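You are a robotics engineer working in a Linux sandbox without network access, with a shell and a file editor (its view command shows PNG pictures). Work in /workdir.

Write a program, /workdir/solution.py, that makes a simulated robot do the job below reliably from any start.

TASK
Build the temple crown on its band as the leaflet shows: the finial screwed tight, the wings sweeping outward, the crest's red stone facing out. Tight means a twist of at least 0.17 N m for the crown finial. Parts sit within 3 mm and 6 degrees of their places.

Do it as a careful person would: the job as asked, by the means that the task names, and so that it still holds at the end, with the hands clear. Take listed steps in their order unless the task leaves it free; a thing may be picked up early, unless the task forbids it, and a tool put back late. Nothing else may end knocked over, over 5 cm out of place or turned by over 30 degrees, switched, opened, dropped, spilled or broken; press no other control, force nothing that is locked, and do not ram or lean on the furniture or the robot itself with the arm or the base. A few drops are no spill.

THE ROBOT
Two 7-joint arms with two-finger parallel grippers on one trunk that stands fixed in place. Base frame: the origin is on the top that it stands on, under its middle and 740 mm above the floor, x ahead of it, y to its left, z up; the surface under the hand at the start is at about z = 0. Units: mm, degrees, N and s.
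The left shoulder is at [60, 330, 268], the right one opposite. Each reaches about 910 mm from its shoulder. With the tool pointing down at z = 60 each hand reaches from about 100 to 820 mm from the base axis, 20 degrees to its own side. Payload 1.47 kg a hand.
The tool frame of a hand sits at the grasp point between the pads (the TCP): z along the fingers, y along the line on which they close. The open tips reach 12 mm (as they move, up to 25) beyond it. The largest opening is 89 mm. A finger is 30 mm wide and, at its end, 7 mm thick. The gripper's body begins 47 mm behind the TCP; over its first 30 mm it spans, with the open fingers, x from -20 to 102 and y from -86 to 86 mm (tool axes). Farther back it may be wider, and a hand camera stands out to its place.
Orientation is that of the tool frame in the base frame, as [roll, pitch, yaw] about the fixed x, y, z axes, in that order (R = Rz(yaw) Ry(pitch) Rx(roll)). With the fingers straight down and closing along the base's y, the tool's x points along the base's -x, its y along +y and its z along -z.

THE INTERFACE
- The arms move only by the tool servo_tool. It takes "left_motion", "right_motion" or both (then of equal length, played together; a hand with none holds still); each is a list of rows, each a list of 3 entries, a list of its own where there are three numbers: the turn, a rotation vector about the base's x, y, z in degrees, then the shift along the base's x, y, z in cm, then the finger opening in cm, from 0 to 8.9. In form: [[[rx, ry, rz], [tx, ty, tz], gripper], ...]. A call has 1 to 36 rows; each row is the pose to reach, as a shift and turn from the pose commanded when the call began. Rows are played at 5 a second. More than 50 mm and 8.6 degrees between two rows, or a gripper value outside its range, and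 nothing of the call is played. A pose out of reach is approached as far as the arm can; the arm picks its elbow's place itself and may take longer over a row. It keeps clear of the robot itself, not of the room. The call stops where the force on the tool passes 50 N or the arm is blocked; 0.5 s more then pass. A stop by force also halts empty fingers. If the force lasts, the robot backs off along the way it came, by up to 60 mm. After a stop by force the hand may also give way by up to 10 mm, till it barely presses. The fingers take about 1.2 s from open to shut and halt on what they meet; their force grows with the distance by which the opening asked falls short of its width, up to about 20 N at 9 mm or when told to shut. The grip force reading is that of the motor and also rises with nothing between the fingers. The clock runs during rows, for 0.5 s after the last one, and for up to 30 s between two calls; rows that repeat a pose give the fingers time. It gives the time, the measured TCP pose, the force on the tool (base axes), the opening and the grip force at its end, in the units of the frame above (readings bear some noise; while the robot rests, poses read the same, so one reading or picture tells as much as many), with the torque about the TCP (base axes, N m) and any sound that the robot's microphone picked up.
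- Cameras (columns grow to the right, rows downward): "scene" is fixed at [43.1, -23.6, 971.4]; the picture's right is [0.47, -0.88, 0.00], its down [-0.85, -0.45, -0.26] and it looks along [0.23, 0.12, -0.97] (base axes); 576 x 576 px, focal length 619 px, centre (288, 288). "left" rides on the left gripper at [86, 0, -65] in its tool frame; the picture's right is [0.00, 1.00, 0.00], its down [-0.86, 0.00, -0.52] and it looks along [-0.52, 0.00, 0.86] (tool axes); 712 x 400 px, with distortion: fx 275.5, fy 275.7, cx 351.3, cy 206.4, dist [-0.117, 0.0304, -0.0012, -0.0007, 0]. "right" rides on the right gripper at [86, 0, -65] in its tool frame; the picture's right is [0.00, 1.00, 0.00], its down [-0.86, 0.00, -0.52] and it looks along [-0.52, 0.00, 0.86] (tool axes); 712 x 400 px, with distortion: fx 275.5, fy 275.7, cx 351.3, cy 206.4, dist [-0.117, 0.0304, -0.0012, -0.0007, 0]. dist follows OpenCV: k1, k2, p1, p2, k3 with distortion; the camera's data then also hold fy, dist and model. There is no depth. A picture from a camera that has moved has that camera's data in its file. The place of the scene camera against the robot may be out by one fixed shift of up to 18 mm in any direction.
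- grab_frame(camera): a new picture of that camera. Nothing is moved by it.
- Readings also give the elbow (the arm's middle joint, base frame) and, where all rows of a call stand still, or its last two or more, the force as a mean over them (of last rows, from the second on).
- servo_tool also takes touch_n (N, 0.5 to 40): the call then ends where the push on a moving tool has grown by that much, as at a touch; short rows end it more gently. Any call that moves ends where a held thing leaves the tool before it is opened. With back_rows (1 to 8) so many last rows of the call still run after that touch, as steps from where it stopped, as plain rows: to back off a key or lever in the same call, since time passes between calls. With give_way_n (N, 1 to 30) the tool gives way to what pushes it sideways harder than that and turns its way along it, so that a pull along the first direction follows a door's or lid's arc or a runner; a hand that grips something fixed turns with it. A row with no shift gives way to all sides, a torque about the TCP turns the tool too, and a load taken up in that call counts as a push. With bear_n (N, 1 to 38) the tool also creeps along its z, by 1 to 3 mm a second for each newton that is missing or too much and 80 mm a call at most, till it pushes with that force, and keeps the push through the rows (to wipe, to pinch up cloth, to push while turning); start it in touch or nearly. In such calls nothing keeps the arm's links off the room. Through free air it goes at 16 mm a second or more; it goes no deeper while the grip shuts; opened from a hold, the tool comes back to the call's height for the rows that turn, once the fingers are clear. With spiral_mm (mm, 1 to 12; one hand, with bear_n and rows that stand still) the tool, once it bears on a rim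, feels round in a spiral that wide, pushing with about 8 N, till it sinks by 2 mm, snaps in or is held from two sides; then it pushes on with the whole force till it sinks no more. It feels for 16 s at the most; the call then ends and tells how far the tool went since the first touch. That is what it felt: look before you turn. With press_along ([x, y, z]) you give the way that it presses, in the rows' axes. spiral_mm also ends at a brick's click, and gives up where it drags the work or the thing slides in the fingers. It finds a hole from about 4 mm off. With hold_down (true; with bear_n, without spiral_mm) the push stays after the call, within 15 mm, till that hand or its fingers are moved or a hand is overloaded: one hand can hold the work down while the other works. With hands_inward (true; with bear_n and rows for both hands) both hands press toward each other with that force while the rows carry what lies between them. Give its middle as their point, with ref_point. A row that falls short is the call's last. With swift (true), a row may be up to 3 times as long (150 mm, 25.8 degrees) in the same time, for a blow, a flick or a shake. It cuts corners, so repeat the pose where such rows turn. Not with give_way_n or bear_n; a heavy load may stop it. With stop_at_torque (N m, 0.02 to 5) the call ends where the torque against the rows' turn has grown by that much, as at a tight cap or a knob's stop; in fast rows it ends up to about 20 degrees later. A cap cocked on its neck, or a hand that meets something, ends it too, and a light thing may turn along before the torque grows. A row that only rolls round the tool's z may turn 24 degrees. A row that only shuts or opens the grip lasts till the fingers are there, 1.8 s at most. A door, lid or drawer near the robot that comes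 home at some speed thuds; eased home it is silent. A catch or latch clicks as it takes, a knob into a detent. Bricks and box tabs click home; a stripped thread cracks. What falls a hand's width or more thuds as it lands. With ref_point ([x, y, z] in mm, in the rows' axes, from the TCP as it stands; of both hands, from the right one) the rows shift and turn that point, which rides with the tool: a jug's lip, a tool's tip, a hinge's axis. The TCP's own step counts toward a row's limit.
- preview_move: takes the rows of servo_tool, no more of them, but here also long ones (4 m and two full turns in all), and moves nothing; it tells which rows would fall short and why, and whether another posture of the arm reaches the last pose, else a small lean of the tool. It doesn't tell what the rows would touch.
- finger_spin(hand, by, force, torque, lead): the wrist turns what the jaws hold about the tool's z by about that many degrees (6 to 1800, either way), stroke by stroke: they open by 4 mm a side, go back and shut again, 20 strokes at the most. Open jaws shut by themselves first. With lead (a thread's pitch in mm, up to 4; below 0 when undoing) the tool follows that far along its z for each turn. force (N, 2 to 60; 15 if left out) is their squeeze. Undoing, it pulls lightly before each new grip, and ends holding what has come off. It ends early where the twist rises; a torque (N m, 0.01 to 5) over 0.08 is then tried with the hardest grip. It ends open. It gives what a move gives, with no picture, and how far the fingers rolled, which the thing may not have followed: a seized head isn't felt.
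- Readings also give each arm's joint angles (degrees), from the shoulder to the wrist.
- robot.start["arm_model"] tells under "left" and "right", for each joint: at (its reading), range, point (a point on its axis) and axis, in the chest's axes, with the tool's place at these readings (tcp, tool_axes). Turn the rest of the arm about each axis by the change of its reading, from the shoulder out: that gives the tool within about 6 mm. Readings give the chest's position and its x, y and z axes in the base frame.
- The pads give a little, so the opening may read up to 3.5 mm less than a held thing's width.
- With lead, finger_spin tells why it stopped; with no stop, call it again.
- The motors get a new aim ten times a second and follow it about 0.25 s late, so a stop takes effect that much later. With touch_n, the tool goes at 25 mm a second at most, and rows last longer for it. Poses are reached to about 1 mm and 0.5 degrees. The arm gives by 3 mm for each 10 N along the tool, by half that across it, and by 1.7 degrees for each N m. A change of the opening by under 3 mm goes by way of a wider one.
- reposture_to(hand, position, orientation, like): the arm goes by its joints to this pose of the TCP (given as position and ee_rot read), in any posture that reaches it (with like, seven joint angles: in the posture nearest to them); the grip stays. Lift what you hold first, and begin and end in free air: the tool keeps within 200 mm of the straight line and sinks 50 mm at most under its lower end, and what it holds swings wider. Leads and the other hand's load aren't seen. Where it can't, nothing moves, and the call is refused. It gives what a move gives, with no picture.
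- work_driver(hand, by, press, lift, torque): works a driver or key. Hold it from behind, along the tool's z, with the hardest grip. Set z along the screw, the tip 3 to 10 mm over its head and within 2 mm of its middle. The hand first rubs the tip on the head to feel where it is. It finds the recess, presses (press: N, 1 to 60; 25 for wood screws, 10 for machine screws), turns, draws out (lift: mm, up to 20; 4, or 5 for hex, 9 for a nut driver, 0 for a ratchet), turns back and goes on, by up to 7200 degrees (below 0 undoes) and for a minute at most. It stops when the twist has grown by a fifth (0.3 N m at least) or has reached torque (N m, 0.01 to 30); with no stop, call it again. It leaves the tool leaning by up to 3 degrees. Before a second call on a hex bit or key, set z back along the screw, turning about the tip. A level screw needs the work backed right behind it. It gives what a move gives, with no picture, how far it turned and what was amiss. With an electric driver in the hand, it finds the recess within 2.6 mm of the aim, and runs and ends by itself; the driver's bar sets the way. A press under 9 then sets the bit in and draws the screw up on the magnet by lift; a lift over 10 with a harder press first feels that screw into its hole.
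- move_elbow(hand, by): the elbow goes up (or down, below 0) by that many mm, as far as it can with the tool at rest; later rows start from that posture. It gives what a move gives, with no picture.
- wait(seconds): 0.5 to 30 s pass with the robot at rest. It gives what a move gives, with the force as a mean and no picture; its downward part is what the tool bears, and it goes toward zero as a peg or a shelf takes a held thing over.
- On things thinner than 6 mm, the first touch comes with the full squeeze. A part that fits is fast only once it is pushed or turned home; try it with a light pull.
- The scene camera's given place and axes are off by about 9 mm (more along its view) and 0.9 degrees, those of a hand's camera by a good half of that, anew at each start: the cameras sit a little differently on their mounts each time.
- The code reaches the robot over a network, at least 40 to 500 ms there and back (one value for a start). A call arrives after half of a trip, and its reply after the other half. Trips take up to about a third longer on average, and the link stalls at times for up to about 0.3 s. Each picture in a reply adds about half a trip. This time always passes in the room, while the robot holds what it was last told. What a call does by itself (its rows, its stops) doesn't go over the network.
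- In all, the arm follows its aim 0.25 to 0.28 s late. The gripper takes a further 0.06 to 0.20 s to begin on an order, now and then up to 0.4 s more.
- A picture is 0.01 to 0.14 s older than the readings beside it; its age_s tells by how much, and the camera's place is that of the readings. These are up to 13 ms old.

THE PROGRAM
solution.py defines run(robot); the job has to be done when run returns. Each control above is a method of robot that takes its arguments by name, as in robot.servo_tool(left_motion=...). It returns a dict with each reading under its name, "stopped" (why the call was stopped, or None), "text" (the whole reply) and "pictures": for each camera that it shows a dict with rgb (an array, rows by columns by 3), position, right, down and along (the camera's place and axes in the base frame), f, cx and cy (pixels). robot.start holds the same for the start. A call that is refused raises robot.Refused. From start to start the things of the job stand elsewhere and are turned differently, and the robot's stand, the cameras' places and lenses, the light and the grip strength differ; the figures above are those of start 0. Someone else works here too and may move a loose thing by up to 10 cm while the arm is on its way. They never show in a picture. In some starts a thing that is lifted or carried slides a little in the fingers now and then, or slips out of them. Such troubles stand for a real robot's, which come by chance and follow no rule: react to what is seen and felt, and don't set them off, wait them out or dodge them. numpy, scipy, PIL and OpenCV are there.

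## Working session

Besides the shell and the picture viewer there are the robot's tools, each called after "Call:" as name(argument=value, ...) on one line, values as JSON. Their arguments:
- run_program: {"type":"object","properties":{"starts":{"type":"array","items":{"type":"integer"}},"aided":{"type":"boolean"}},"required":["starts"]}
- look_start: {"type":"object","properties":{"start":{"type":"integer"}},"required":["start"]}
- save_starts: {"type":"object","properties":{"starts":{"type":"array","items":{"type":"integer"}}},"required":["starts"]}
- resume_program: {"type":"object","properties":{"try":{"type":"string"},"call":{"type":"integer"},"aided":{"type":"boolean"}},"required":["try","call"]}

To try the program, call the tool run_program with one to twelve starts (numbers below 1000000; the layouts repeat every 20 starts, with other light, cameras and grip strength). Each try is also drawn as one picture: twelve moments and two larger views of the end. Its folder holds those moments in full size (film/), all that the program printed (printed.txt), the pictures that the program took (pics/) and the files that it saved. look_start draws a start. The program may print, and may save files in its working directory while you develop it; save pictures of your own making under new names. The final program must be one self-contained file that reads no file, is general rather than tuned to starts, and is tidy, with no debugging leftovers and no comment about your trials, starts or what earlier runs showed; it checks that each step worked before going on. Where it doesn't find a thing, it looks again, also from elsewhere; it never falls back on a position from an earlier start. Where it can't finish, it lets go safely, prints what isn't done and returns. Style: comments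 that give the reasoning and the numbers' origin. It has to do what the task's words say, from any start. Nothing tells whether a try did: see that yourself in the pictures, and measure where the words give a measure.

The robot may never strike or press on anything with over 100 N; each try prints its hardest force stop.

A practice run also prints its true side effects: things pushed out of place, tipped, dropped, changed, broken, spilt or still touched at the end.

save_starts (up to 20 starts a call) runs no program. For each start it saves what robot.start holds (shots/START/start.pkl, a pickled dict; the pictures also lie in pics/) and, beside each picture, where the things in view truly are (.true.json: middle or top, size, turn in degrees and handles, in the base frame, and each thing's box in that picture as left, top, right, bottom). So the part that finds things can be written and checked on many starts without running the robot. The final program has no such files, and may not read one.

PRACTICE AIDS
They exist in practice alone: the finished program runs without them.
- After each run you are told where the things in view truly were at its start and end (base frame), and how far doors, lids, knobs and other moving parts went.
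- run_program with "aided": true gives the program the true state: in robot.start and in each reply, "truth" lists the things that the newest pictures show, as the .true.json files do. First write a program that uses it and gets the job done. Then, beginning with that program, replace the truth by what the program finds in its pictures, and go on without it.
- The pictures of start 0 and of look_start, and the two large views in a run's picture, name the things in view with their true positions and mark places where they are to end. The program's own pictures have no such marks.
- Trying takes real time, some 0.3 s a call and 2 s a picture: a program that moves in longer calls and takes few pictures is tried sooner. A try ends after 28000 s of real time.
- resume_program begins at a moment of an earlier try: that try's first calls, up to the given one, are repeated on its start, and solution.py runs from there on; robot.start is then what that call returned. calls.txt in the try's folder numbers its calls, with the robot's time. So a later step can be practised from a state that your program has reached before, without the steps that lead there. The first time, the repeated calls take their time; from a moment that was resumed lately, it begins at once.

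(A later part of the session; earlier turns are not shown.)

```bash
cd /workdir; ls; ls dev dev/src; wc -l dev/src/*; cat dev/build.sh
```

```text
dev
mont.py
pics
runs
shots
solution.py
start0
tab.py
view
dev:
ba.py
base.py
build.sh
cal.pkl
cal13.pkl
chk.py
e1.py
e2.py
e3.py
e4.py
e5.py
e6.py
e7.py
final.py
m1.py
m2.py
m3.py
m4.py
m5.py
mk.py
off.py
p1.py
s1.py
s2.py
s3.py
src
t1.py
trace.py
v1.py
v10.py
v2.py
v3.py
v4.py
v5.py
v6.py
v7.py
v8.py
v9.py
vis0.py

dev/src:
10_geometry.py
20_kinematics.py
30_arm.py
40_edges.py
50_shapes.py
60_search.py
70_table.py
80_job.py
  152 dev/src/10_geometry.py
   96 dev/src/20_kinematics.py
  220 dev/src/30_arm.py
  239 dev/src/40_edges.py
  118 dev/src/50_shapes.py
   74 dev/src/60_search.py
  170 dev/src/70_table.py
  292 dev/src/80_job.py
 1361 total
#!/bin/bash
cd /workdir; cat dev/src/[1-9]*.py > dev/final.py
if [ "$1" = final ]; then cp dev/final.py solution.py; else cat dev/final.py dev/trace.py > solution.py; fi
python3 -c "import ast;ast.parse(open('/workdir/solution.py').read())" && wc -l solution.py
```

```bash
cd /workdir; cat dev/src/10_* dev/src/20_* dev/src/30_*
```

```text
import itertools

import cv2
import numpy as np
from scipy.spatial.transform import Rotation

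# --------------------------------------------------------------------------- geometry
# Lengths are in mm and angles in degrees. A pose is a 4 x 4 matrix.

X, Y, Z = np.eye(3)
inverse = np.linalg.inv


def unit(vectors):
    return vectors / np.maximum(np.linalg.norm(vectors, axis=-1, keepdims=True), 1e-9)


def wrap(angle):
    return (angle + 180) % 360 - 180


def angle_between(a, b):
    return np.degrees(np.arctan2(np.linalg.norm(np.cross(a, b), axis=-1), np.sum(a * b, axis=-1)))


def heading_of(vector):
    return np.degrees(np.arctan2(vector[..., 1], vector[..., 0]))


def shifted(offset):
    pose = np.eye(4)
    pose[:3, 3] = offset
    return pose


def turned(rotation_vector):
    pose = np.eye(4)
    pose[:3, :3] = Rotation.from_rotvec(rotation_vector, degrees=True).as_matrix()
    return pose


def turn_of(pose):
    return Rotation.from_matrix(pose[..., :3, :3]).as_rotvec(degrees=True)


def swing(a, b):
    """The shortest turn that takes direction a to direction b."""
    return turned(unit(np.cross(a, b) + 1e-8 * X) * angle_between(a, b))


def place(pose):
    return pose[..., :3, 3]


def moved(pose, points):
    return points @ np.swapaxes(pose[..., :3, :3], -1, -2) + place(pose)[..., None, :]


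def raised(pose, height):
    return shifted(Z * height) @ pose


def apart(pose, other):
    """The mm and the degrees between two poses."""
    return np.linalg.norm(place(pose) - place(other)), np.linalg.norm(turn_of(pose @ inverse(other)))


def between(start, goal, share):
    pose = turned(turn_of(goal @ inverse(start)) * share) @ start
    pose[:3, 3] = place(start) + (place(goal) - place(start)) * share
    return pose


def pointing(heading, tilt):
    """Fingers down and camera side toward the heading; a tilt above 0 lifts the camera side."""
    return turned(Z * heading) @ turned(-Y * tilt) @ turned(X * 180)


def all_round(count, pose=np.eye(4)):
    """The pose turned about the vertical in equal steps."""
    return np.array([turned(Z * heading) @ pose for heading in np.arange(count) * 360 / count])


def grid(half_x, half_y, step):
    """Level offsets around the origin, as an array of rows, columns and coordinates."""
    x, y = np.meshgrid(np.arange(-half_x, half_x + 1e-3, step), np.arange(-half_y, half_y + 1e-3, step), indexing="ij")
    return np.stack([x, y, np.zeros_like(x)], axis=-1)


def spread(pose, offsets):
    poses = np.tile(pose, (offsets.size // 3, 1, 1))
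    poses[:, :3, 3] += offsets.reshape(-1, 3)
    return poses


class Solid:
    """A box, or a cylinder about its own z, given by two opposite corners in some frame."""

    def __init__(self, low, high, cylinder=False, frame=np.eye(4)):
        self.low, self.high, self.cylinder = np.minimum(low, high), np.maximum(low, high), cylinder
        self.frame, self.half = frame, (self.high - self.low) / 2
        self.middle, self.size = moved(frame, (self.high + self.low) / 2)[0], np.linalg.norm(self.half)

    def at(self, pose):
        return Solid(self.low, self.high, self.cylinder, pose @ self.frame)

    def distance(self, points):
        local = np.abs((points - self.middle) @ self.frame[:3, :3])
        x, y, z = local[..., 0], local[..., 1], local[..., 2] - self.half[2]
        if self.cylinder:
            x = np.hypot(x, y) - self.half[0]
            y = np.minimum(x, 0)
        else:
            x, y = x - self.half[0], y - self.half[1]
        outside = np.sqrt(np.maximum(x, 0) ** 2 + np.maximum(y, 0) ** 2 + np.maximum(z, 0) ** 2)
        return outside + np.minimum(np.maximum(np.maximum(x, y), z), 0)

    def hides(self, points, eye, margin):
        """Whether the solid, grown by the margin, lies between the eye and each point."""
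        half = np.maximum(self.half + margin, 0.1)
        origin, ray = (points - self.middle) @ self.frame[:3, :3], (eye - points) @ self.frame[:3, :3] + 1e-9
        middle, reach = -origin / ray, half / np.abs(ray)
        if self.cylinder:
            length = np.sum(ray[:, :2] ** 2, axis=1, keepdims=True)
            middle[:, :2] = -np.sum((origin * ray)[:, :2], axis=1, keepdims=True) / length
            room = half[0] ** 2 - np.sum((origin + middle * ray)[:, :2] ** 2, axis=1, keepdims=True)
            reach[:, :2] = np.sign(room) * np.sqrt(np.abs(room) / length)
        return np.maximum((middle - reach).max(axis=1), 0) < np.minimum((middle + reach).min(axis=1), 1)

    def surface(self, spacing):
        counts = np.ceil(2 * self.half / spacing).astype(int) + 1
        grid = np.array(list(itertools.product(*[np.linspace(-1, 1, n) for n in counts])))
        grid = grid[np.abs(grid).max(axis=1) == 1]
        if self.cylinder:
            grid[:, :2] = unit(grid[:, :2]) * np.abs(grid[:, :2]).max(axis=1, keepdims=True)
        return (grid * self.half) @ self.frame[:3, :3].T + self.middle


def column(radius, bottom, top, x=0, y=0):
    return Solid([x - radius, y - radius, bottom], [x + radius, y + radius, top], cylinder=True)


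def clearance(points, solids, margins=0, far=60.0):
    """The least distance, up to `far`, from each set of points (last but one axis) to any of the solids."""
    least = np.full(points.shape[:-2], far)
    low, high = points.min(axis=-2), points.max(axis=-2)
    for solid in solids:
        near = solid.distance((low + high) / 2) - np.linalg.norm(high - low, axis=-1) / 2 < least + np.max(margins)
        if near.any():
            least[near] = np.minimum(least[near], (solid.distance(points[near]) - margins).min(axis=-1))
    return least


# --------------------------------------------------------------------------- the robot's shape

FULL_OPENING = 89
# The hand camera in the tool frame, as specified; columns: right, down, along, place.
CAMERA_MOUNT = shifted([86, 0, -65]) @ turned(-Y * 31.07) @ turned(Z * 90)


def fingertip(opening):
    """How far the tips reach past the TCP: they swing on 55 mm links, from 12 mm open to 25 mm shut."""
    return np.sqrt(55 ** 2 - (opening / 2 - 9) ** 2) - 30


def finger_solids(opening):
    """Pad, back, knuckle and links of both fingers in the tool frame, measured from pictures."""
    gap, tip, linkage = opening / 2, fingertip(opening), 54 + 0.4 * opening
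    return [Solid([-width, side * gap, tip - back], [width, side * outer, tip - front])
            for side in (1, -1)
            for width, outer, back, front in ((16, gap + 7, 41, 0), (9, gap + 14, 45, 8), (15, gap + 20, 60, 41),
                                              (8, gap + 30, 70, 48), (15, linkage, 100, 60))]


# The gripper's body in three steps, its plug, and the camera with its stalk.
PALM = [Solid([-23, -54, -60], [23, 54, -45]), Solid([-33, -54, -100], [33, 54, -60]), column(42, -170, -100),
        Solid([-58, -20, -125], [-30, 20, -75]), Solid([70, -22, -92], [106, 22, -50]),
        Solid([33, -10, -125], [80, 10, -80])]
PALM_POINTS = np.vstack([solid.surface(18) for solid in PALM])


def hand_points(*openings):
    """Points on the hand's surface, with the fingers at each of the openings."""
    return np.vstack([PALM_POINTS] + [solid.surface(8 if solid.high[2] > -20 else 15)
                                      for opening in openings for solid in finger_solids(opening)])


LINK_RADIUS = 52
# The camera mast (foot, bracket, pole) and the two arms' columns.
STAND = [column(50, 0, 60), Solid([-75, -28, 0], [68, 28, 105]), Solid([-80, -18, 0], [18, 18, 1000]),
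         column(64, 0, 12, 60, 330), column(52, 0, 330, 60, 330),
         column(64, 0, 12, 60, -330), column(52, 0, 330, 60, -330)]


class Chain:
    """The kinematics of one arm, from robot.start["arm_model"], for many postures at once."""

    def __init__(self, model, chest):
        self.zero, self.limits = np.array(model["at"]), np.array(model["range"])
        self.points = moved(chest, np.array(model["point"]))
        self.axes = unit(np.array(model["axis"])) @ chest[:3, :3].T
        tool = shifted(model["tcp"])
        tool[:3, :3] = Rotation.from_matrix(np.array(model["tool_axes"]).T).as_matrix()
        self.tool = chest @ tool

    def forward(self, joints):
        """The tool's poses, and a point on each joint's axis with that axis."""
        pose, points, axes = np.tile(np.eye(4), (len(joints), 1, 1)), [], []
        for point, axis, angle in zip(self.points, self.axes, (joints - self.zero).T):
            points.append(pose[:, :3, :3] @ point + place(pose))
            axes.append(pose[:, :3, :3] @ axis)
            step = np.tile(np.eye(4), (len(joints), 1, 1))
            step[:, :3, :3] = Rotation.from_rotvec(np.outer(angle, axis), degrees=True).as_matrix()
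            step[:, :3, 3] = point - step[:, :3, :3] @ point
            pose = pose @ step
        return pose @ self.tool, np.stack(points, axis=1), np.stack(axes, axis=1)

    def solve(self, goals):
        """Elbow-up postures for the goals, and the degrees that each has to spare at its joints' ends."""
        joints = np.tile([0.0, -10, 0, 120, 0, 70, 0], (len(goals), 1))
        wrists = place(goals) - 200 * goals[:, :3, 2]
        joints[:, 0] = heading_of(wrists - self.points[0]) * np.sign(self.axes[0, 2])
        # Damped least squares for the place and the direction of the tool. The freedom that is
        # left goes into keeping the upper arm (joint 3) and the forearm (joint 5) unrolled.
        unroll = np.diag([0, 0, 1, 0, 0.25, 0]) * 1e-3
        for _ in range(30):
            tool, points, axes = self.forward(joints)
            along = tool[:, None, :3, 2]
            jacobian = np.concatenate([np.cross(axes, place(tool)[:, None] - points) / 150,
                                       np.cross(axes, along)], axis=2)[:, :6]
            error = np.concatenate([(place(goals) - place(tool)) / 150, goals[:, :3, 2] - along[:, 0]], axis=1)
            normal = jacobian @ np.swapaxes(jacobian, 1, 2) + unroll + 2e-3 * np.eye(6)
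            pull = jacobian @ error[..., None] - (np.radians(joints[:, :6]) @ unroll)[..., None]
            step = np.degrees(np.linalg.solve(normal, pull)[..., 0])
            joints[:, :6] += step / np.maximum(1, np.abs(step).max(axis=1, keepdims=True) / 15)
        tool, _, axes = self.forward(joints)
        joints[:, 6] = np.sum(turn_of(goals @ inverse(tool)) * axes[:, 6], axis=1)
        spare = np.minimum(joints - self.limits[:, 0], self.limits[:, 1] - joints).min(axis=1)
        missed = np.linalg.norm(place(goals) - place(tool), axis=1) + angle_between(goals[:, :3, 2], tool[:, :3, 2])
        return joints, np.where(missed < 3, spare, -missed)

    def link_points(self, joints):
        """Points along the middle of the arm, from the elbow to the flange."""
        tool, points, _ = self.forward(joints)
        flange = place(tool) - 190 * tool[:, :3, 2]
        forearm = [points[:, 3] + (points[:, 5] - points[:, 3]) * share for share in np.linspace(0, 1, 6)]
        return np.stack(forearm + [points[:, 6], flange], axis=1)


# --------------------------------------------------------------------------- moving an arm

TRAVEL_FLOOR = 205  # a hand crosses the table above this: the finished crown is 189 mm high


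class Trouble(Exception):
    """A step did not work out. It may be tried again."""


def still(opening, rows=1):
    return [[[0, 0, 0], [0, 0, 0], opening / 10]] * rows


def lean_and_heading(pose):
    """Splits a tool's orientation into a lean away from straight down and a heading."""
    lean = swing(-Z, pose[:3, 2])
    return turn_of(lean), heading_of((inverse(lean) @ pose)[:3, 0])


def straight(start, goal, step=45, turn=8.4):
    """Poses up to the goal, within what one row may shift and turn (50 mm, 8.6 degrees)."""
    distance, angle = apart(start, goal)
    count = int(np.ceil(max(distance / step, angle / turn, 1)))
    return [between(start, goal, share) for share in np.linspace(0, 1, count + 1)[1:]]


def crossing_height(poses, points):
    """How high the TCP has to be for all the points to clear everything on the table."""
    return np.maximum(poses[:, 2, 3], TRAVEL_FLOOR - (poses[:, 2, :3] @ points.T).min(axis=1))


class Arm:
    """One arm with its gripper and camera."""

    def __init__(self, robot, side):
        self.robot, self.side, self.reply = robot, side, robot.start
        chest = shifted(robot.start["chest position"])
        chest[:3, :3] = np.array(robot.start["chest axes"]).T
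        self.chain = Chain(robot.start["arm_model"][side], chest)
        self.shoulder = self.chain.points[0]
        self.outward = np.sign(self.shoulder[1])
        self.opening = FULL_OPENING  # as ordered
        self.mount_error = np.eye(4)  # from the camera's given pose to its true one
        self.part, self.held = None, None  # what the hand holds, and its pose in the tool frame
        self.partner = None

    def reading(self, name):
        return np.array(self.reply[f"{self.side}_{name}"], float)

    @property
    def pose(self):
        pose = shifted(self.reading("position"))
        pose[:3, :3] = Rotation.from_euler("xyz", self.reading("ee_rot"), degrees=True).as_matrix()
        return pose

    @property
    def width(self):
        return float(np.clip(self.reading("width"), 0, FULL_OPENING))

    @property
    def stopped(self):
        return self.reply["stopped"]

    def holds(self):
        """The pads give by up to 3.5 mm, but never down to nothing on a 4 mm plate."""
        return self.part is not None and max(self.part.width - 4, 1.5) < self.width < self.part.width + 3

    def hand_solids(self):
        return [solid.at(self.pose) for solid in PALM + finger_solids(self.width)]

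    def solids(self):
        joints = self.reading("joint angles")[None]
        # The upper arm leaves the shoulder sideways, along the second joint's axis.
        side = self.chain.forward(joints)[2][0, 1]
        links = np.vstack([self.shoulder, self.shoulder + 130 * side, self.chain.link_points(joints)[0]])
        return self.hand_solids() + [column(LINK_RADIUS, 0, np.linalg.norm(b - a)).at(shifted(a) @ swing(Z, b - a))
                                     for a, b in zip(links, links[1:])]

    def load_solids(self):
        return [solid.at(self.pose @ self.held) for solid in self.part.solids] if self.part else []

    def room(self, poses, joints, points, solids):
        """The clearance of hand and links, less a margin that grows away from the fingertips."""
        margins = 0.5 + 0.05 * np.maximum(np.linalg.norm(points, axis=1) - 30, 0)
        return np.minimum(clearance(moved(poses, points), solids, margins),
                          clearance(self.chain.link_points(joints), solids, LINK_RADIUS + 5))

    def merit(self, poses, points, solids):
        """How comfortable each pose is, up to about 12; -inf where it is out of reach or touches something.

        The robot halts well short of its own body, so that counts from farther away than the room does.
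        """
        above = poses.copy()
        above[:, 2, 3] = crossing_height(poses, points)
        (joints, spare), (joints_above, spare_above) = self.chain.solve(poses), self.chain.solve(above)
        spare, merits = np.minimum(spare, spare_above), np.full(len(poses), -np.inf)
        usable = np.flatnonzero((spare > 4) & (np.abs(joints[:, 6] - joints_above[:, 6]) < 180))
        body, sparse = STAND + self.partner.solids(), points[::3]
        for some in np.array_split(usable, len(usable) // 100 + 1):  # a few at a time, to spare memory
            room = self.room(poses[some], joints[some], points, solids)
            leeway = np.minimum(self.room(poses[some], joints[some], sparse, body),
                                self.room(above[some], joints_above[some], sparse, body))
            merits[some] = np.where((room > 0) & (leeway > 8),
                                    np.minimum(room, 4) + np.minimum(spare[some], 30) / 8 + leeway / 14, -np.inf)
        return merits

    def call(self, control, **arguments):
        try:
            self.reply = getattr(self.robot, control)(**arguments)
        except self.robot.Refused as refusal:
            raise Trouble(f"{control} was refused: {refusal}")

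    def rows(self, rows, **options):
        self.call("servo_tool", **{self.side + "_motion": rows}, **options)

    def play(self, path, **options):
        """Follows the poses until the path ends or the robot stops."""
        origin = self.pose
        for first in range(0, len(path), 36):
            piece = path[first:first + 36]
            self.rows([[turn_of(pose @ inverse(origin)).tolist(), ((place(pose) - place(origin)) / 10).tolist(),
                        self.opening / 10] for pose in piece], **options)
            origin = piece[-1]
            if self.stopped:
                return

    def glide(self, goal, step=25, **options):
        self.play(straight(self.pose, goal, step), **options)

    def set_opening(self, opening):
        self.opening = float(np.clip(opening, 0, FULL_OPENING))
        self.rows(still(self.opening))

    def settle(self, goal):
        """Joint friction leaves a move up to 1.5 mm off; damped corrections bring that under 0.4 mm."""
        for _ in range(6):
            error = place(goal) - place(self.pose)
            if np.linalg.norm(error[:2]) < 0.4 and abs(error[2]) < 1 and apart(self.pose, goal)[1] < 0.7:
                return
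            self.glide(between(self.pose, goal, 0.7))

    def crossing(self, goal, bulge, winding):
        """Poses from here to the goal, bent away from the shoulder and with a whole turn added if asked."""
        start = self.pose
        (lean, heading), (end_lean, end_heading) = lean_and_heading(start), lean_and_heading(goal)
        sweep, run = wrap(end_heading - heading) + winding, place(goal) - place(start)
        away = unit((place(start) + run / 2 - self.shoulder) * [1, 1, 0]) * bulge
        count = max((np.linalg.norm(run) + 4 * bulge) / 40, np.hypot(sweep, np.linalg.norm(end_lean - lean)) / 7, 1)
        return np.array([shifted(place(start) + run * s + away * 4 * s * (1 - s))
                         @ turned(lean + (end_lean - lean) * s) @ pointing(heading + sweep * s, 0)
                         for s in np.linspace(0, 1, int(np.ceil(count)) + 1)])

    def route(self, goal, solids):
        """The way across that keeps farthest from the joints' ends and from everything around."""
        points = hand_points(max(self.width, self.opening))[::2]
        if self.part:
            points = np.vstack([points, moved(self.held, self.part.points)])
        solids = solids + STAND + self.partner.solids() + self.partner.load_solids()
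        routes = []
        for bulge, winding, extra in itertools.product((0, 70, 140), (0, 360, -360), (0, 80)):
            path = self.crossing(goal, bulge, winding)
            # Each pose is raised just as far as it needs, but the path never dips between its ends.
            needed = crossing_height(path, points) + extra
            path[:, 2, 3] = np.minimum(np.maximum.accumulate(needed), np.maximum.accumulate(needed[::-1])[::-1])
            joints, spare = self.chain.solve(path)
            if abs(np.unwrap(np.r_[self.reading("joint angles")[6], joints[:, 6]], period=360)[-1]) > 180:
                continue  # the wrist would have to roll through its stop
            spare, room = spare.min(), self.room(path, joints, points, solids).min()
            routes.append((min(spare, 8) + min(room, 25) - (bulge + extra) / 100, len(routes), path))
            if spare >= 8 and room >= 25:
                break
        if not routes:
            raise Trouble(f"the {self.side} arm has no route")
        return max(routes)[2]

    def travel(self, goal, solids):
        """Goes up, across above everything on the table, and down to the goal."""
        legs = [self.pose, *self.route(goal, solids), goal]
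        self.play([pose for a, b in zip(legs, legs[1:]) if not np.allclose(a, b, atol=1e-3)
                   for pose in straight(a, b)] + [goal])
        if self.stopped:
            raise Trouble(f"the {self.side} arm was stopped on its way: {self.stopped}")
        self.raise_elbow()
        distance, angle = apart(self.pose, goal)
        if distance > 10 or angle > 4:
            raise Trouble(f"the {self.side} arm fell short of its goal")

    def raise_elbow(self):
        """The robot lets its elbow drift sideways on long moves; all plans count on an upright one."""
        if abs(self.reading("joint angles")[2] - self.chain.solve(self.pose[None])[0][0, 2]) > 25:
            self.call("move_elbow", hand=self.side, by=250)

    def park(self, solids):
        """Moves out to the arm's own side, which leaves the whole board to the other one."""
        goal = shifted(self.shoulder * [1, 1, 0] + [150, 360 * self.outward, 290]) @ pointing(30 * self.outward, 0)
        if apart(self.pose, goal)[0] > 20:
            self.travel(goal, solids)

    def look(self):
        self.rows(still(self.opening, 2))  # a picture is older than its readings, so the hand has to be at rest
        picture = self.robot.grab_frame(camera=self.side)["pictures"][self.side]
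        return View(picture, self, self.pose, self.hand_solids() + self.partner.solids())

    def look_at(self, target, heading, tilt, distance, solids):
        """A picture of the target from the pose asked for or a comfortable one near it; None if there is none."""
        changes = np.array(list(itertools.product((0, 12, -12, 25, -25, 40, -40), (0, 10, -10, -20), (0, 40))))
        poses = []
        for turn, lean, back in changes:
            tool = pointing(heading + turn, tilt + lean)
            poses.append(shifted(target - moved(tool @ CAMERA_MOUNT, Z * (distance + back))[0]) @ tool)
        everything = solids + [column(2000, 0, TRAVEL_FLOOR - 45)] + self.partner.load_solids()
        merits = self.merit(np.array(poses), hand_points(FULL_OPENING), everything) - np.abs(changes).sum(axis=1) / 15
        if not np.isfinite(merits.max()):
            return None
        self.travel(poses[np.argmax(merits)], solids)
        if self.opening < FULL_OPENING:
            self.set_opening(FULL_OPENING)
        return self.look()
```

```bash
cd /workdir; cat dev/src/40_* dev/src/50_* dev/src/60_*
```

```text
# --------------------------------------------------------------------------- shapes as a camera sees them

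# A tone is a mix of red, green and blue that is higher inside an edge than outside it.
BRIGHT = np.array([0.1, 0.7, 0.2])  # little red, so that the red felt counts as dark
GOLDEN = np.array([0.3, 0.8, -1.1])
GREY = np.array([-1.2, 0.8, 0.4])  # grey against the red felt
EITHER = np.zeros(3)  # any change of colour will do
PLATE = 4  # the thickness of fan, wings and crest


def edge_samples(points, tangents, first, second, tone, sharp):
    """Rows of: point, tangent, normals of the two faces that meet there, tone, and whether it is a crease.

    A smooth edge shows only where it is the silhouette; a crease shows whenever its first face does.
    """
    columns = np.broadcast_arrays(points, unit(tangents), unit(first), unit(second), tone, np.full(3, float(sharp)))
    return np.concatenate(columns, axis=-1).reshape(-1, 18)[:, :16]


def line(a, b, first, second, tone, spacing=2.0):
    a, b = np.array(a, float), np.array(b, float)
    count = max(1, int(np.linalg.norm(b - a) / spacing))
    return edge_samples(a + np.outer((np.arange(count) + 0.5) / count, b - a), b - a, first, second, tone, True)


def rectangle(centre, half_x, half_y, tone, spacing=2.0):
    """The rim of a level face."""
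    return np.vstack([line(centre + out * depth - along * (length - 1), centre + out * depth + along * (length - 1),
                           Z, out, tone, spacing)
                      for out, depth, along, length in ((X, half_x, Y, half_y), (-X, half_x, Y, half_y),
                                                        (Y, half_y, X, half_x), (-Y, half_y, X, half_x))])


def spokes(count):
    angles = np.arange(count) * 2 * np.pi / count
    return np.stack([np.cos(angles), np.sin(angles), np.zeros(count)], axis=1)


def rim(radius, height, tone, up=1, side=(1, 0)):
    """The round edge of a level face that looks up (or down); side is the normal of the wall, (out, up)."""
    out = spokes(int(np.clip(radius * 3, 16, 100)))
    return edge_samples(out * radius + Z * height, np.cross(Z, out), Z * up, out * side[0] + Z * side[1], tone, True)


def wall(profile, tone):
    """The silhouette of a turned surface; the profile lists (radius, height) from the bottom upward."""
    profile, out, half_step = np.array(profile, float), spokes(60), np.tan(np.pi / 60)
    around, slopes = np.cross(Z, out), unit(np.diff(profile, axis=0))
    normals = [out * rise - Z * spread for spread, rise in slopes]
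    samples = [edge_samples(out * radius + Z * height, around, below, above, tone, False)
               for (radius, height), below, above in zip(profile[1:], normals, normals[1:])
               if np.cross(below[0], above[0])[1] < 0]  # a hollow is never a silhouette
    for low, high, (spread, rise), normal in zip(profile, profile[1:], slopes, normals):
        count = max(1, round(np.linalg.norm(high - low) / 2))
        skew = around * half_step * rise
        samples += [edge_samples(out * radius + Z * height, out * spread + Z * rise, normal + skew, normal - skew,
                                 tone, False)
                    for radius, height in low + np.outer((np.arange(count) + 0.5) / count, high - low)]
    return np.vstack(samples)


def cutout(corners, tone):
    """The silhouette of a plate in the x-z plane; its corners (x, z) run anticlockwise from the tab."""
    corners = np.array([[x, 0, z] for x, z in corners], float)
    edges = np.vstack([line(a + face * PLATE / 2, b + face * PLATE / 2, face, np.cross(Y, b - a), tone)
                       for a, b in zip(corners, corners[1:]) for face in (Y, -Y)])
    edges[:, 15] = 0
    return edges


class Shape:
    """Edges for finding a thing in pictures, solids that enclose it, and cores that can hide its own edges."""

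    def __init__(self, name, edges, solids, cores=()):
        self.name, self.edges, self.solids, self.cores = name, np.vstack(edges), solids, cores
        self.points = np.vstack([solid.surface(7) for solid in solids] or [np.zeros(3)])
        self.middle = (self.points.min(axis=0) + self.points.max(axis=0)) / 2

    def outline(self, eye):
        """The edges that show from the eye (in the shape's frame): points, tangents, outward directions, tones."""
        points, tangents, first, second, tones = (self.edges[:, k:k + 3] for k in range(0, 15, 3))
        sight = unit(eye - points)
        sees_first, sees_second = np.sum(first * sight, axis=1) > 0, np.sum(second * sight, axis=1) > 0
        crease = sees_first & sees_second & (self.edges[:, 15] > 0)
        shown = np.flatnonzero((crease | (sees_first != sees_second))
                               & (np.abs(np.sum(tangents * sight, axis=1)) < 0.95))
        for core in self.cores:
            shown = shown[~core.hides(points[shown], eye, -0.6)]
        off_first = second - first * np.sum(first * second, axis=1, keepdims=True)
        outward = np.where(crease[:, None], off_first, first + second)[shown]
        across = unit(np.cross(tangents[shown], sight[shown]))
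        return points[shown], tangents[shown], across * np.sign(np.sum(across * outward, axis=1))[:, None], tones[shown]


class Thing:
    """A shape at a pose. `doubt` is how far the pose may be off: mm along, then degrees about the axes of `axes`."""

    def __init__(self, shape, pose, doubt=(0,) * 6, axes=None):
        self.shape, self.pose, self.doubt = shape, pose, np.array(doubt, float)
        self.axes = shifted(moved(pose, shape.middle)[0]) if axes is None else axes
        self.support = 0.0  # the share of its edges that the last fit found in the pictures

    def solids(self):
        return [solid.at(self.pose) for solid in self.shape.solids]


class View:
    """A picture from a hand camera."""

    def __init__(self, picture, arm, tool, hiders):
        self.picture, self.arm, self.tool, self.hiders = picture, arm, tool, hiders
        self.rgb = cv2.GaussianBlur(picture["rgb"].astype(np.float32), (0, 0), 0.6)

    @property
    def camera(self):
        # The tool's reading is good to 0.2 mm; the place that comes with a picture only to 1 mm.
        return self.tool @ CAMERA_MOUNT @ self.arm.mount_error

    def project(self, points):
        """Pixel positions, by OpenCV's lens model; points far outside the picture get one outside it."""
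        camera, lens = self.camera, self.picture
        local = (points - place(camera)) @ camera[:3, :3]
        depth = np.maximum(local[..., 2], 1e-3)
        x, y = np.clip(local[..., 0] / depth, -2.5, 2.5), np.clip(local[..., 1] / depth, -2.5, 2.5)
        k1, k2, p1, p2, k3 = lens["dist"]
        r2 = x * x + y * y
        gain = 1 + r2 * (k1 + r2 * (k2 + r2 * k3))
        return np.stack([lens["f"] * (x * gain + 2 * p1 * x * y + p2 * (r2 + 2 * x * x)) + lens["cx"],
                         lens["fy"] * (y * gain + p1 * (r2 + 2 * y * y) + 2 * p2 * x * y) + lens["cy"]], axis=-1)

    def frames(self, points):
        pixels = self.project(points)
        return np.all((pixels > 6) & (pixels < np.array(self.rgb.shape[1::-1]) - 7), axis=-1)

    def shows(self, points, others=()):
        """Whether the points are in the picture with no finger or other solid in front of them."""
        shown, eye, solids = self.frames(points), place(self.camera), [*self.hiders, *others]
        if shown.any():
            # Only a solid whose bounding ball reaches into the cone of sight needs the exact test.
            sight = points[shown].mean(axis=0) - eye
            balls = np.array([solid.middle for solid in solids]) - eye
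            spans = np.array([solid.size + 1 for solid in solids]) / np.linalg.norm(balls, axis=1)
            gaps = angle_between(balls, sight) - np.degrees(np.arcsin(np.minimum(spans, 1)))
            for k in np.flatnonzero(gaps < angle_between(points[shown] - eye, sight).max()):
                shown[shown] = ~solids[k].hides(points[shown], eye, 1.0)
        return shown

    def expects(self, shape, pose, others):
        """The shape's edges that should show: points, their pixels per mm outward, normals in the picture, tones."""
        points, tangents, outward, tones = shape.outline(moved(inverse(pose), place(self.camera))[0])
        shown = self.shows(moved(pose, points), others)
        points, tangents, outward = moved(pose, points[shown]), tangents[shown], outward[shown] @ pose[:3, :3].T
        pixels = self.project(points)
        normals = unit(self.project(points + tangents @ pose[:3, :3].T * 0.1) - pixels)[:, ::-1] * [1, -1]
        rates = np.sum((self.project(points + outward * 0.1) - pixels) * normals, axis=1, keepdims=True) / 0.1
        return points, outward * np.abs(rates), normals * np.sign(rates), tones[shown]

    def colours(self, pixels):
        grid = pixels.reshape(len(pixels), -1, 2).astype(np.float32)
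        found = cv2.remap(self.rgb, grid, None, cv2.INTER_LINEAR, borderMode=cv2.BORDER_REPLICATE)
        return found.reshape(pixels.shape[:-1] + (3,))


def edge_strength(inner, outer, tones):
    """The step of the tone from outside to inside, as a share of the brightness there."""
    step = inner - outer
    toned = np.where(np.any(tones != 0, axis=-1), np.sum(step * tones, axis=-1), np.linalg.norm(step, axis=-1) / 1.5)
    return toned, toned / ((inner + outer).mean(axis=-1) / 2 + 30)


def firmness(contrast):
    """0 for grain and soft shading, 1 for a clear edge."""
    return np.clip((contrast - 0.03) / 0.12, 0, 1)


def match_edges(thing, view, reach, others=()):
    """Searches across each expected edge, up to `reach` pixels, for the real one.

    Returns the edge points, the pixels that the edge moves per mm of each, the pixels that it is off,
    and how firmly it was found.
    """
    points, rates, normals, tones = view.expects(thing.shape, thing.pose, others)
    if not len(points):
        return points, rates, np.zeros(0), np.zeros(0)
    pixels, along = view.project(points), normals[:, ::-1] * [1, -1]
    offsets = np.arange(-reach - 1.5, reach + 1.6, 0.5)
    profiles = np.mean([view.colours((pixels + along * side)[:, None] + normals[:, None] * offsets[:, None])
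                        for side in (-1, 0, 1)], axis=0)
    step, contrast = edge_strength(profiles[:, :-4], profiles[:, 4:], tones[:, None])
    before, peak, after, offsets = step[:, :-2], step[:, 1:-1], step[:, 2:], offsets[3:-3]
    firm = firmness(contrast[:, 1:-1]) * (peak >= before) * (peak > after)
    best = np.arange(len(points)), np.argmax(firm * (np.abs(contrast[:, 1:-1]) ** 0.5)
                                             * np.exp(-(offsets / reach) ** 2), axis=1)
    fraction = (after[best] - before[best]) / np.maximum(2 * (2 * peak[best] - before[best] - after[best]), 1e-6)
    return points, rates, offsets[best[1]] + 0.5 * np.clip(fraction, -0.5, 0.5), firm[best]


MOUNT_DOUBT = np.array([8, 8, 8, 0.7, 0.7, 0.7])  # mm and degrees by which a camera may sit off its mount
EDGE_NOISE = 1.0  # pixels; more than the grain, since neighbouring samples err together


def nudged(pose, axes, change):
    return axes @ shifted(change[:3]) @ turned(change[3:]) @ inverse(axes) @ pose


def fit(things, views, reaches, calibrate=(), others=()):
    """Moves the things, and the mounts of the cameras named, until the shapes' edges lie on the pictures' edges.

    This is Gauss-Newton with the doubts as priors. The search narrows from one reach to the next.
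    """
    doubt = np.concatenate([thing.doubt for thing in things] + [MOUNT_DOUBT for _ in calibrate])
    origins = [thing.pose for thing in things] + [arm.mount_error for arm in calibrate]
    change = np.zeros(len(doubt))
    for reach in reaches:
        normal, pull = np.zeros((len(doubt),) * 2), np.zeros(len(doubt))
        for number, thing in enumerate(things):
            blockers = list(others) + [solid for other in things if other is not thing for solid in other.solids()]
            found = expected = 0
            for view in views:
                points, rates, offsets, firm = match_edges(thing, view, reach, blockers)
                found, expected = found + np.sum(firm * np.exp(-offsets ** 2)), expected + len(points)
                jacobian = np.zeros((len(points), len(doubt)))
                movers = [(number, thing.axes, 1)] + [(len(things) + k, view.camera, -1)
                                                      for k, arm in enumerate(calibrate) if arm is view.arm]
                for k, axes, sign in movers:
                    levers = np.radians(np.cross(points - place(axes), rates))
                    jacobian[:, 6 * k:6 * k + 6] = sign * np.hstack([rates @ axes[:3, :3], levers @ axes[:3, :3]])
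                weights = firm / (1 + (offsets / (reach / 3)) ** 2) ** 2 / EDGE_NOISE ** 2
                normal += jacobian.T @ (jacobian * weights[:, None])
                pull += jacobian.T @ (offsets * weights)
            thing.support = found / max(expected, 20)
        prior = 1 / np.maximum(doubt, 1e-4) ** 2
        change += np.linalg.solve(normal + np.diag(prior), pull - prior * change)
        for thing, origin, step in zip(things, origins, change.reshape(-1, 6)):
            thing.pose = nudged(origin, thing.axes, step)
        for arm, origin, step in zip(calibrate, origins[len(things):], change.reshape(-1, 6)[len(things):]):
            arm.mount_error = origin @ nudged(np.eye(4), np.eye(4), step)

# --------------------------------------------------------------------------- the board and the crown
# All sizes were measured from calibrated hand camera pictures. A part's frame is at its foot, z up.

BOARD_TOP, BOARD_HALF = 12, np.array([160, 320])
BOARD = Shape("board", [rectangle(Z * BOARD_TOP, 149.9, 309.9, -BRIGHT, 10),
                        rectangle(Z * 11.2, 159.8, 319.7, BRIGHT, 10)], [])
# The table and the board, and room left for what stands round it: the leaflet leans back behind it,
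# a heaped basket is to its left and folded shirts are to its right.
SURROUNDINGS = [column(2000, -100, 0), Solid([*-BOARD_HALF, -100], [*BOARD_HALF, BOARD_TOP]),
                Solid([0, -900, -100], [400, 900, 400], frame=shifted(X * 170) @ turned(Y * 33)),
                Solid([-170, 322, 0], [400, 900, 70]), Solid([-170, 335, 0], [400, 900, 160]),
                Solid([-170, -900, 0], [400, -325, 50])]
HOLDER = Solid([-15, -9, 0], [15, 9, 13])  # the wooden block that a plate stands in, in the plate's frame

# The band's frame is level with the table, 12 mm under its bed. The crest's socket is toward -y.
BED_RADIUS, BED_TOP, ROD_TOP, SOCKET_TOP, SOCKET_FLOOR = 75, 33, 158, 60, 47
SOCKETS = [(0, 40, 12.4), (47.5, 0, 9.4), (-47.5, 0, 9.4), (0, -40, 9.4)]  # x, y, half the length
SOCKET_STONE = np.array([0, -46, 52])
BAND_RIMS = [rim(35.1, 64.9, BRIGHT), rim(75.1, 32.8, GREY), wall([(2.6, 75), (2.6, 140)], EITHER)]
SOCKET_RIMS = [edges for x, y, half in SOCKETS
               for edges in (rectangle(np.array([x, y, SOCKET_TOP - 0.3]), half, 5.25, BRIGHT),
                             rectangle(np.array([x, y, SOCKET_TOP + 0.2]), half - 2.9, 2.35, -BRIGHT))]
BAND_BODY = [column(BED_RADIUS, BOARD_TOP, BED_TOP), column(35.5, BED_TOP, 65), column(3, 65, ROD_TOP)]
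SOCKET_BODIES = [Solid([x - half, y - 5.25, 44], [x + half, y + 5.25, SOCKET_TOP]) for x, y, half in SOCKETS]


class Part(Shape):
    """A shape that can be handled.

    `width` is its size between the pads, `grips` are tool poses in its frame with a cost each, `spins` are the
    turns that leave it the same, and `postures` are the ways it may rest: first the usual ones, then the others.
    """

    def __init__(self, name, edges, solids, cores, width, grips, spins, postures):
        super().__init__(name, edges, solids, cores)
        self.width, self.spins, self.postures = width, spins, postures
        self.grips, self.costs = (np.array(values) for values in zip(*grips))
        self.flat = width == PLATE
        self.approach = min(width + 26, FULL_OPENING)  # the opening that goes down over it
        self.release = width + 9  # just enough to clear it, since the tower leaves the fingers little room


def grip_at(point, orientation, width, side, depth):
    """The tool pose that has the point `depth` behind the fingertips and `side` off the pads' middle."""
    return shifted(point) @ orientation @ shifted([-side, 0, depth - fingertip(width)])


def round_part(name, edges, solids, cores, waist):
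    """A turned part, held across its widest ring, `waist` above its foot."""
    width, height = 2 * solids[0].half[0], solids[-1].high[2]
    grips = []
    for tilt in (0, 15, -15, 30, -30, 40, -40, 50, -50, 60, -60, 75, -75, 90, -90):
        # The waist is as far inside both edges of the pad as leaves the pad's corner 2.5 mm above the foot.
        inset = (waist - 2.5) / (np.cos(np.radians(tilt)) + abs(np.sin(np.radians(tilt))))
        grips.append((grip_at(Z * waist, pointing(0, tilt), width, np.sign(tilt) * (inset - 16), inset), abs(tilt) / 12))
    # Held half-way between its foot and its side, a part that is upside down can be laid over.
    grips += [(grip_at(Z * (height - 18), pointing(0, tilt), width, 0, 6), 8) for tilt in (135, -135)]
    postures = [np.eye(4), turned(Y * 180)], [*all_round(6, turned(Y * 20)), *all_round(12, turned(Y * 90))]
    return Part(name, edges, solids, cores, width, grips, all_round(24), postures)


def tier(name, profile):
    (base, _), (bulge, waist), (neck, shoulder), (top, height) = profile
    edges = [rim(top, height, BRIGHT, side=(1, 0.4)), rim(3.2, height, -BRIGHT), wall(profile, EITHER),
             rim(base, 0, BRIGHT, up=-1)[::2], rim(3.2, 0, -BRIGHT, up=-1)]
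    return round_part(name, edges, [column(bulge, 0, shoulder), column(neck, shoulder, height)], [], waist)


def slab(left, right, bottom, top):
    return Solid([left, -PLATE / 2, bottom], [right, PLATE / 2, top])


def plate(name, corners, tab, tone, solids):
    """A flat ornament on a 14 mm tab; `tab` is half its width. It is held by its faces."""
    outline = [(-tab, 0), (tab, 0), (tab, 14), *corners, (-tab, 14), (-tab, 0)]
    rim_points = np.array([[x, 0, z] for x, z in outline])
    grips = []
    for x, z in itertools.product(range(-24, 25, 6), range(30, 85, 6)):
        if cv2.pointPolygonTest(np.float32(outline), (x, z), True) >= 7:
            for heading, tilt in itertools.product((0, 180), range(-60, 61, 10)):
                tool = grip_at([x, 0, z], pointing(heading, tilt), PLATE, 0, 12)
                if moved(inverse(tool), rim_points)[:, 2].min() > -40:  # it stays short of the gripper's body
                    # Held near its tab, a plate is least apt to swivel between the pads.
                    grips.append((tool, np.hypot(2 * x, z - 30) / 20 + abs(tilt) / 40))
    postures = all_round(4), [*all_round(24, turned(X * 90)), *all_round(24, turned(-X * 90))]
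    return Part(name, [cutout(outline, tone)], solids + [slab(-tab, tab, 0, 14)], [], PLATE, grips, all_round(1), postures)


LARGE = tier("large tier", [(28.2, 0), (29.2, 13), (26.3, 24.4), (24, 31)])
MEDIUM = tier("medium tier", [(22, 0), (23, 12.4), (20.4, 20.8), (18, 27)])
SMALL = tier("small tier", [(15.8, 0), (16.6, 10.4), (13.9, 17.6), (11.6, 23)])
FINIAL_BODY = [column(12.2, 0, 13), column(7.1, 13, 29)]
FINIAL = round_part("finial", [wall([(0, 0), (12.2, 0), (12.2, 13), (7.1, 16.8), (10, 25), (7, 30), (3.2, 36), (0.6, 42)],
                                    GOLDEN)], FINIAL_BODY + [column(10, 18, 30), column(5, 30, 42)], FINIAL_BODY, 9)
FAN = plate("fan", [(40.8 * np.sin(a), 53.1 - 40.8 * np.cos(a)) for a in np.radians(np.linspace(17, 343, 45))], 9,
            EITHER, [column(40.8, -PLATE / 2, PLATE / 2).at(shifted(Z * 53.1) @ turned(X * 90))])
# A wing sweeps toward its +x.
WING = plate("wing", [(10, 14), (16, 23.2), (20.8, 42), (23, 64.5), (3, 56), (-9, 42), (-12, 27), (-8.8, 14)], 6,
             GOLDEN, [slab(-12, 17, 14, 28), slab(-11, 22, 28, 48), slab(-3, 23, 48, 57), slab(8, 23, 57, 64)])
CREST_SIDE = [(9.8, 14), (16.8, 24), (19.2, 35.6), (14.4, 49.3)]
CREST = plate("crest", CREST_SIDE + [(0, 68.6)] + [(-x, z) for x, z in CREST_SIDE[::-1]], 6, GOLDEN,
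              [slab(-19, 19, 14, 50), slab(-12, 12, 50, 59), slab(-5, 5, 59, 68)])
CREST_STONE = np.array([0, -2.5, 37])

# The leaflet's steps, with each part's seat in the band's frame. The stone and the wings' tips point outward.
FLIP = turned(Z * 180)
STEPS = [(LARGE, shifted(Z * 66)), (MEDIUM, shifted(Z * 97)), (SMALL, shifted(Z * 124)), (FINIAL, shifted(Z * 147)),
         (FAN, shifted([0, 40, SOCKET_FLOOR])), (WING, shifted([47.5, 0, SOCKET_FLOOR])),
         (WING, shifted([-47.5, 0, SOCKET_FLOOR]) @ FLIP), (CREST, shifted([0, -40, SOCKET_FLOOR]))]
THREAD_LENGTH, THREAD_PITCH = 6.5, 1.5  # the finial meets the thread this far above its seat


def band_shape(mounted, with_sockets=True):
    """The band, partly hidden by the parts on it. Without its sockets and plates it looks the same all round."""
    solids = BAND_BODY + SOCKET_BODIES * with_sockets + [solid.at(seat) for part, seat in mounted
                                                         for solid in part.solids if with_sockets or not part.flat]
    return Shape("band", BAND_RIMS + SOCKET_RIMS * with_sockets, solids, solids)


# --------------------------------------------------------------------------- finding things

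def busy_spots(views, area, count):
    """Places in the area (a grid) where something stands out from the plain felt and mat.

    Edges run all ways round a thing but only one way along the board's frame, so the measure is the smaller
    eigenvalue of the structure tensor. The median over the views drops fingers and tall things in the way.
    """
    measures = []
    for view in views:
        colours = np.log(view.colours(view.project(area)) + 30)
        dx, dy = np.gradient(colours, axis=(0, 1))
        damping = np.sum(dx * dx + dy * dy, axis=-1) + 0.15 ** 2  # strong edges all count alike
        xx, xy, yy = (cv2.GaussianBlur(np.sum(a * b, axis=-1) / damping, (0, 0), 5)
                      for a, b in ((dx, dx), (dx, dy), (dy, dy)))
        measures.append(np.ma.array(xx + yy - np.hypot(xx - yy, 2 * xy), mask=~view.frames(area)))
    measure, spots = np.ma.median(np.ma.stack(measures), axis=0).filled(0), []
    while len(spots) < count and measure.max() > 0.04:
        spots.append(area[np.unravel_index(np.argmax(measure), measure.shape)])
        measure[np.linalg.norm(area - spots[-1], axis=-1) < 30] = 0
    return spots


def likeness(shape, poses, views, others):
    """For poses that differ by a small shift: how much of the shape's outline the pictures show there."""
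    middle, found, expected = poses[len(poses) // 2], 0, 0
    for view in views:
        points, _, normals, tones = view.expects(shape, middle, others)
        some = slice(None, None, len(points) // 50 + 1)
        if len(points):
            pixels = view.project(points[some] + (place(poses) - place(middle))[:, None])
            inner, outer = view.colours(pixels - 1.5 * normals[some]), view.colours(pixels + 1.5 * normals[some])
            found += firmness(edge_strength(inner, outer, tones[some])[1] / 2).sum(axis=1)
            expected += len(points[some])
    return found / max(expected, 30) + np.zeros(len(poses))


def best_views(views, point, others, count):
    """The views that show the point from nearest by."""
    showing = [view for view in views if view.shows(point[None], others)[0]]
    return sorted(showing, key=lambda view: np.linalg.norm(place(view.camera) - point))[:count]


def search(shape, guesses, doubt, others=(), tries=3, axes=None):
    """The best fit of the shape from the likeliest guesses. A guess is an array of shifted poses with its views."""
    starts = []
    for poses, views in guesses:
        scores = likeness(shape, poses, views, others)
        starts.append((scores.max(), poses[np.argmax(scores)], views))
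    best = Thing(shape, np.eye(4))
    for _, pose, views in sorted(starts, key=lambda start: -start[0])[:tries]:
        thing = Thing(shape, pose, doubt, axes)
        fit([thing], views, (4, 3, 2, 1.5), others=others)
        best = max(best, thing, key=lambda candidate: candidate.support)
    return best


def stone_side(pose, stone, views, others):
    """Above 0 if a red stone is at that point of the -y side, below 0 if it is on the far side, 0 if unseen.

    Gold and silver both mirror the red felt, so the stone's redness is weighed against the metal beside it.
    """
    seen = []
    for side, frame in ((1, pose), (-1, pose @ FLIP)):
        points = moved(frame, stone + np.outer([0, -1, 1], X) * (9 if stone is CREST_STONE else 7))
        for view in views:
            facing = unit(place(view.camera) - points[0]) @ -frame[:3, 1]
            if facing > 0.25 and view.shows(points - frame[:3, 1] * 2, others).all():
                colours = view.colours(view.project(points))
                green = colours[:, 1] / (colours[:, 0] + 10)
                seen.append(side * (green[1:].min() - green[0] - 0.1) * facing)
    return sum(seen)
```

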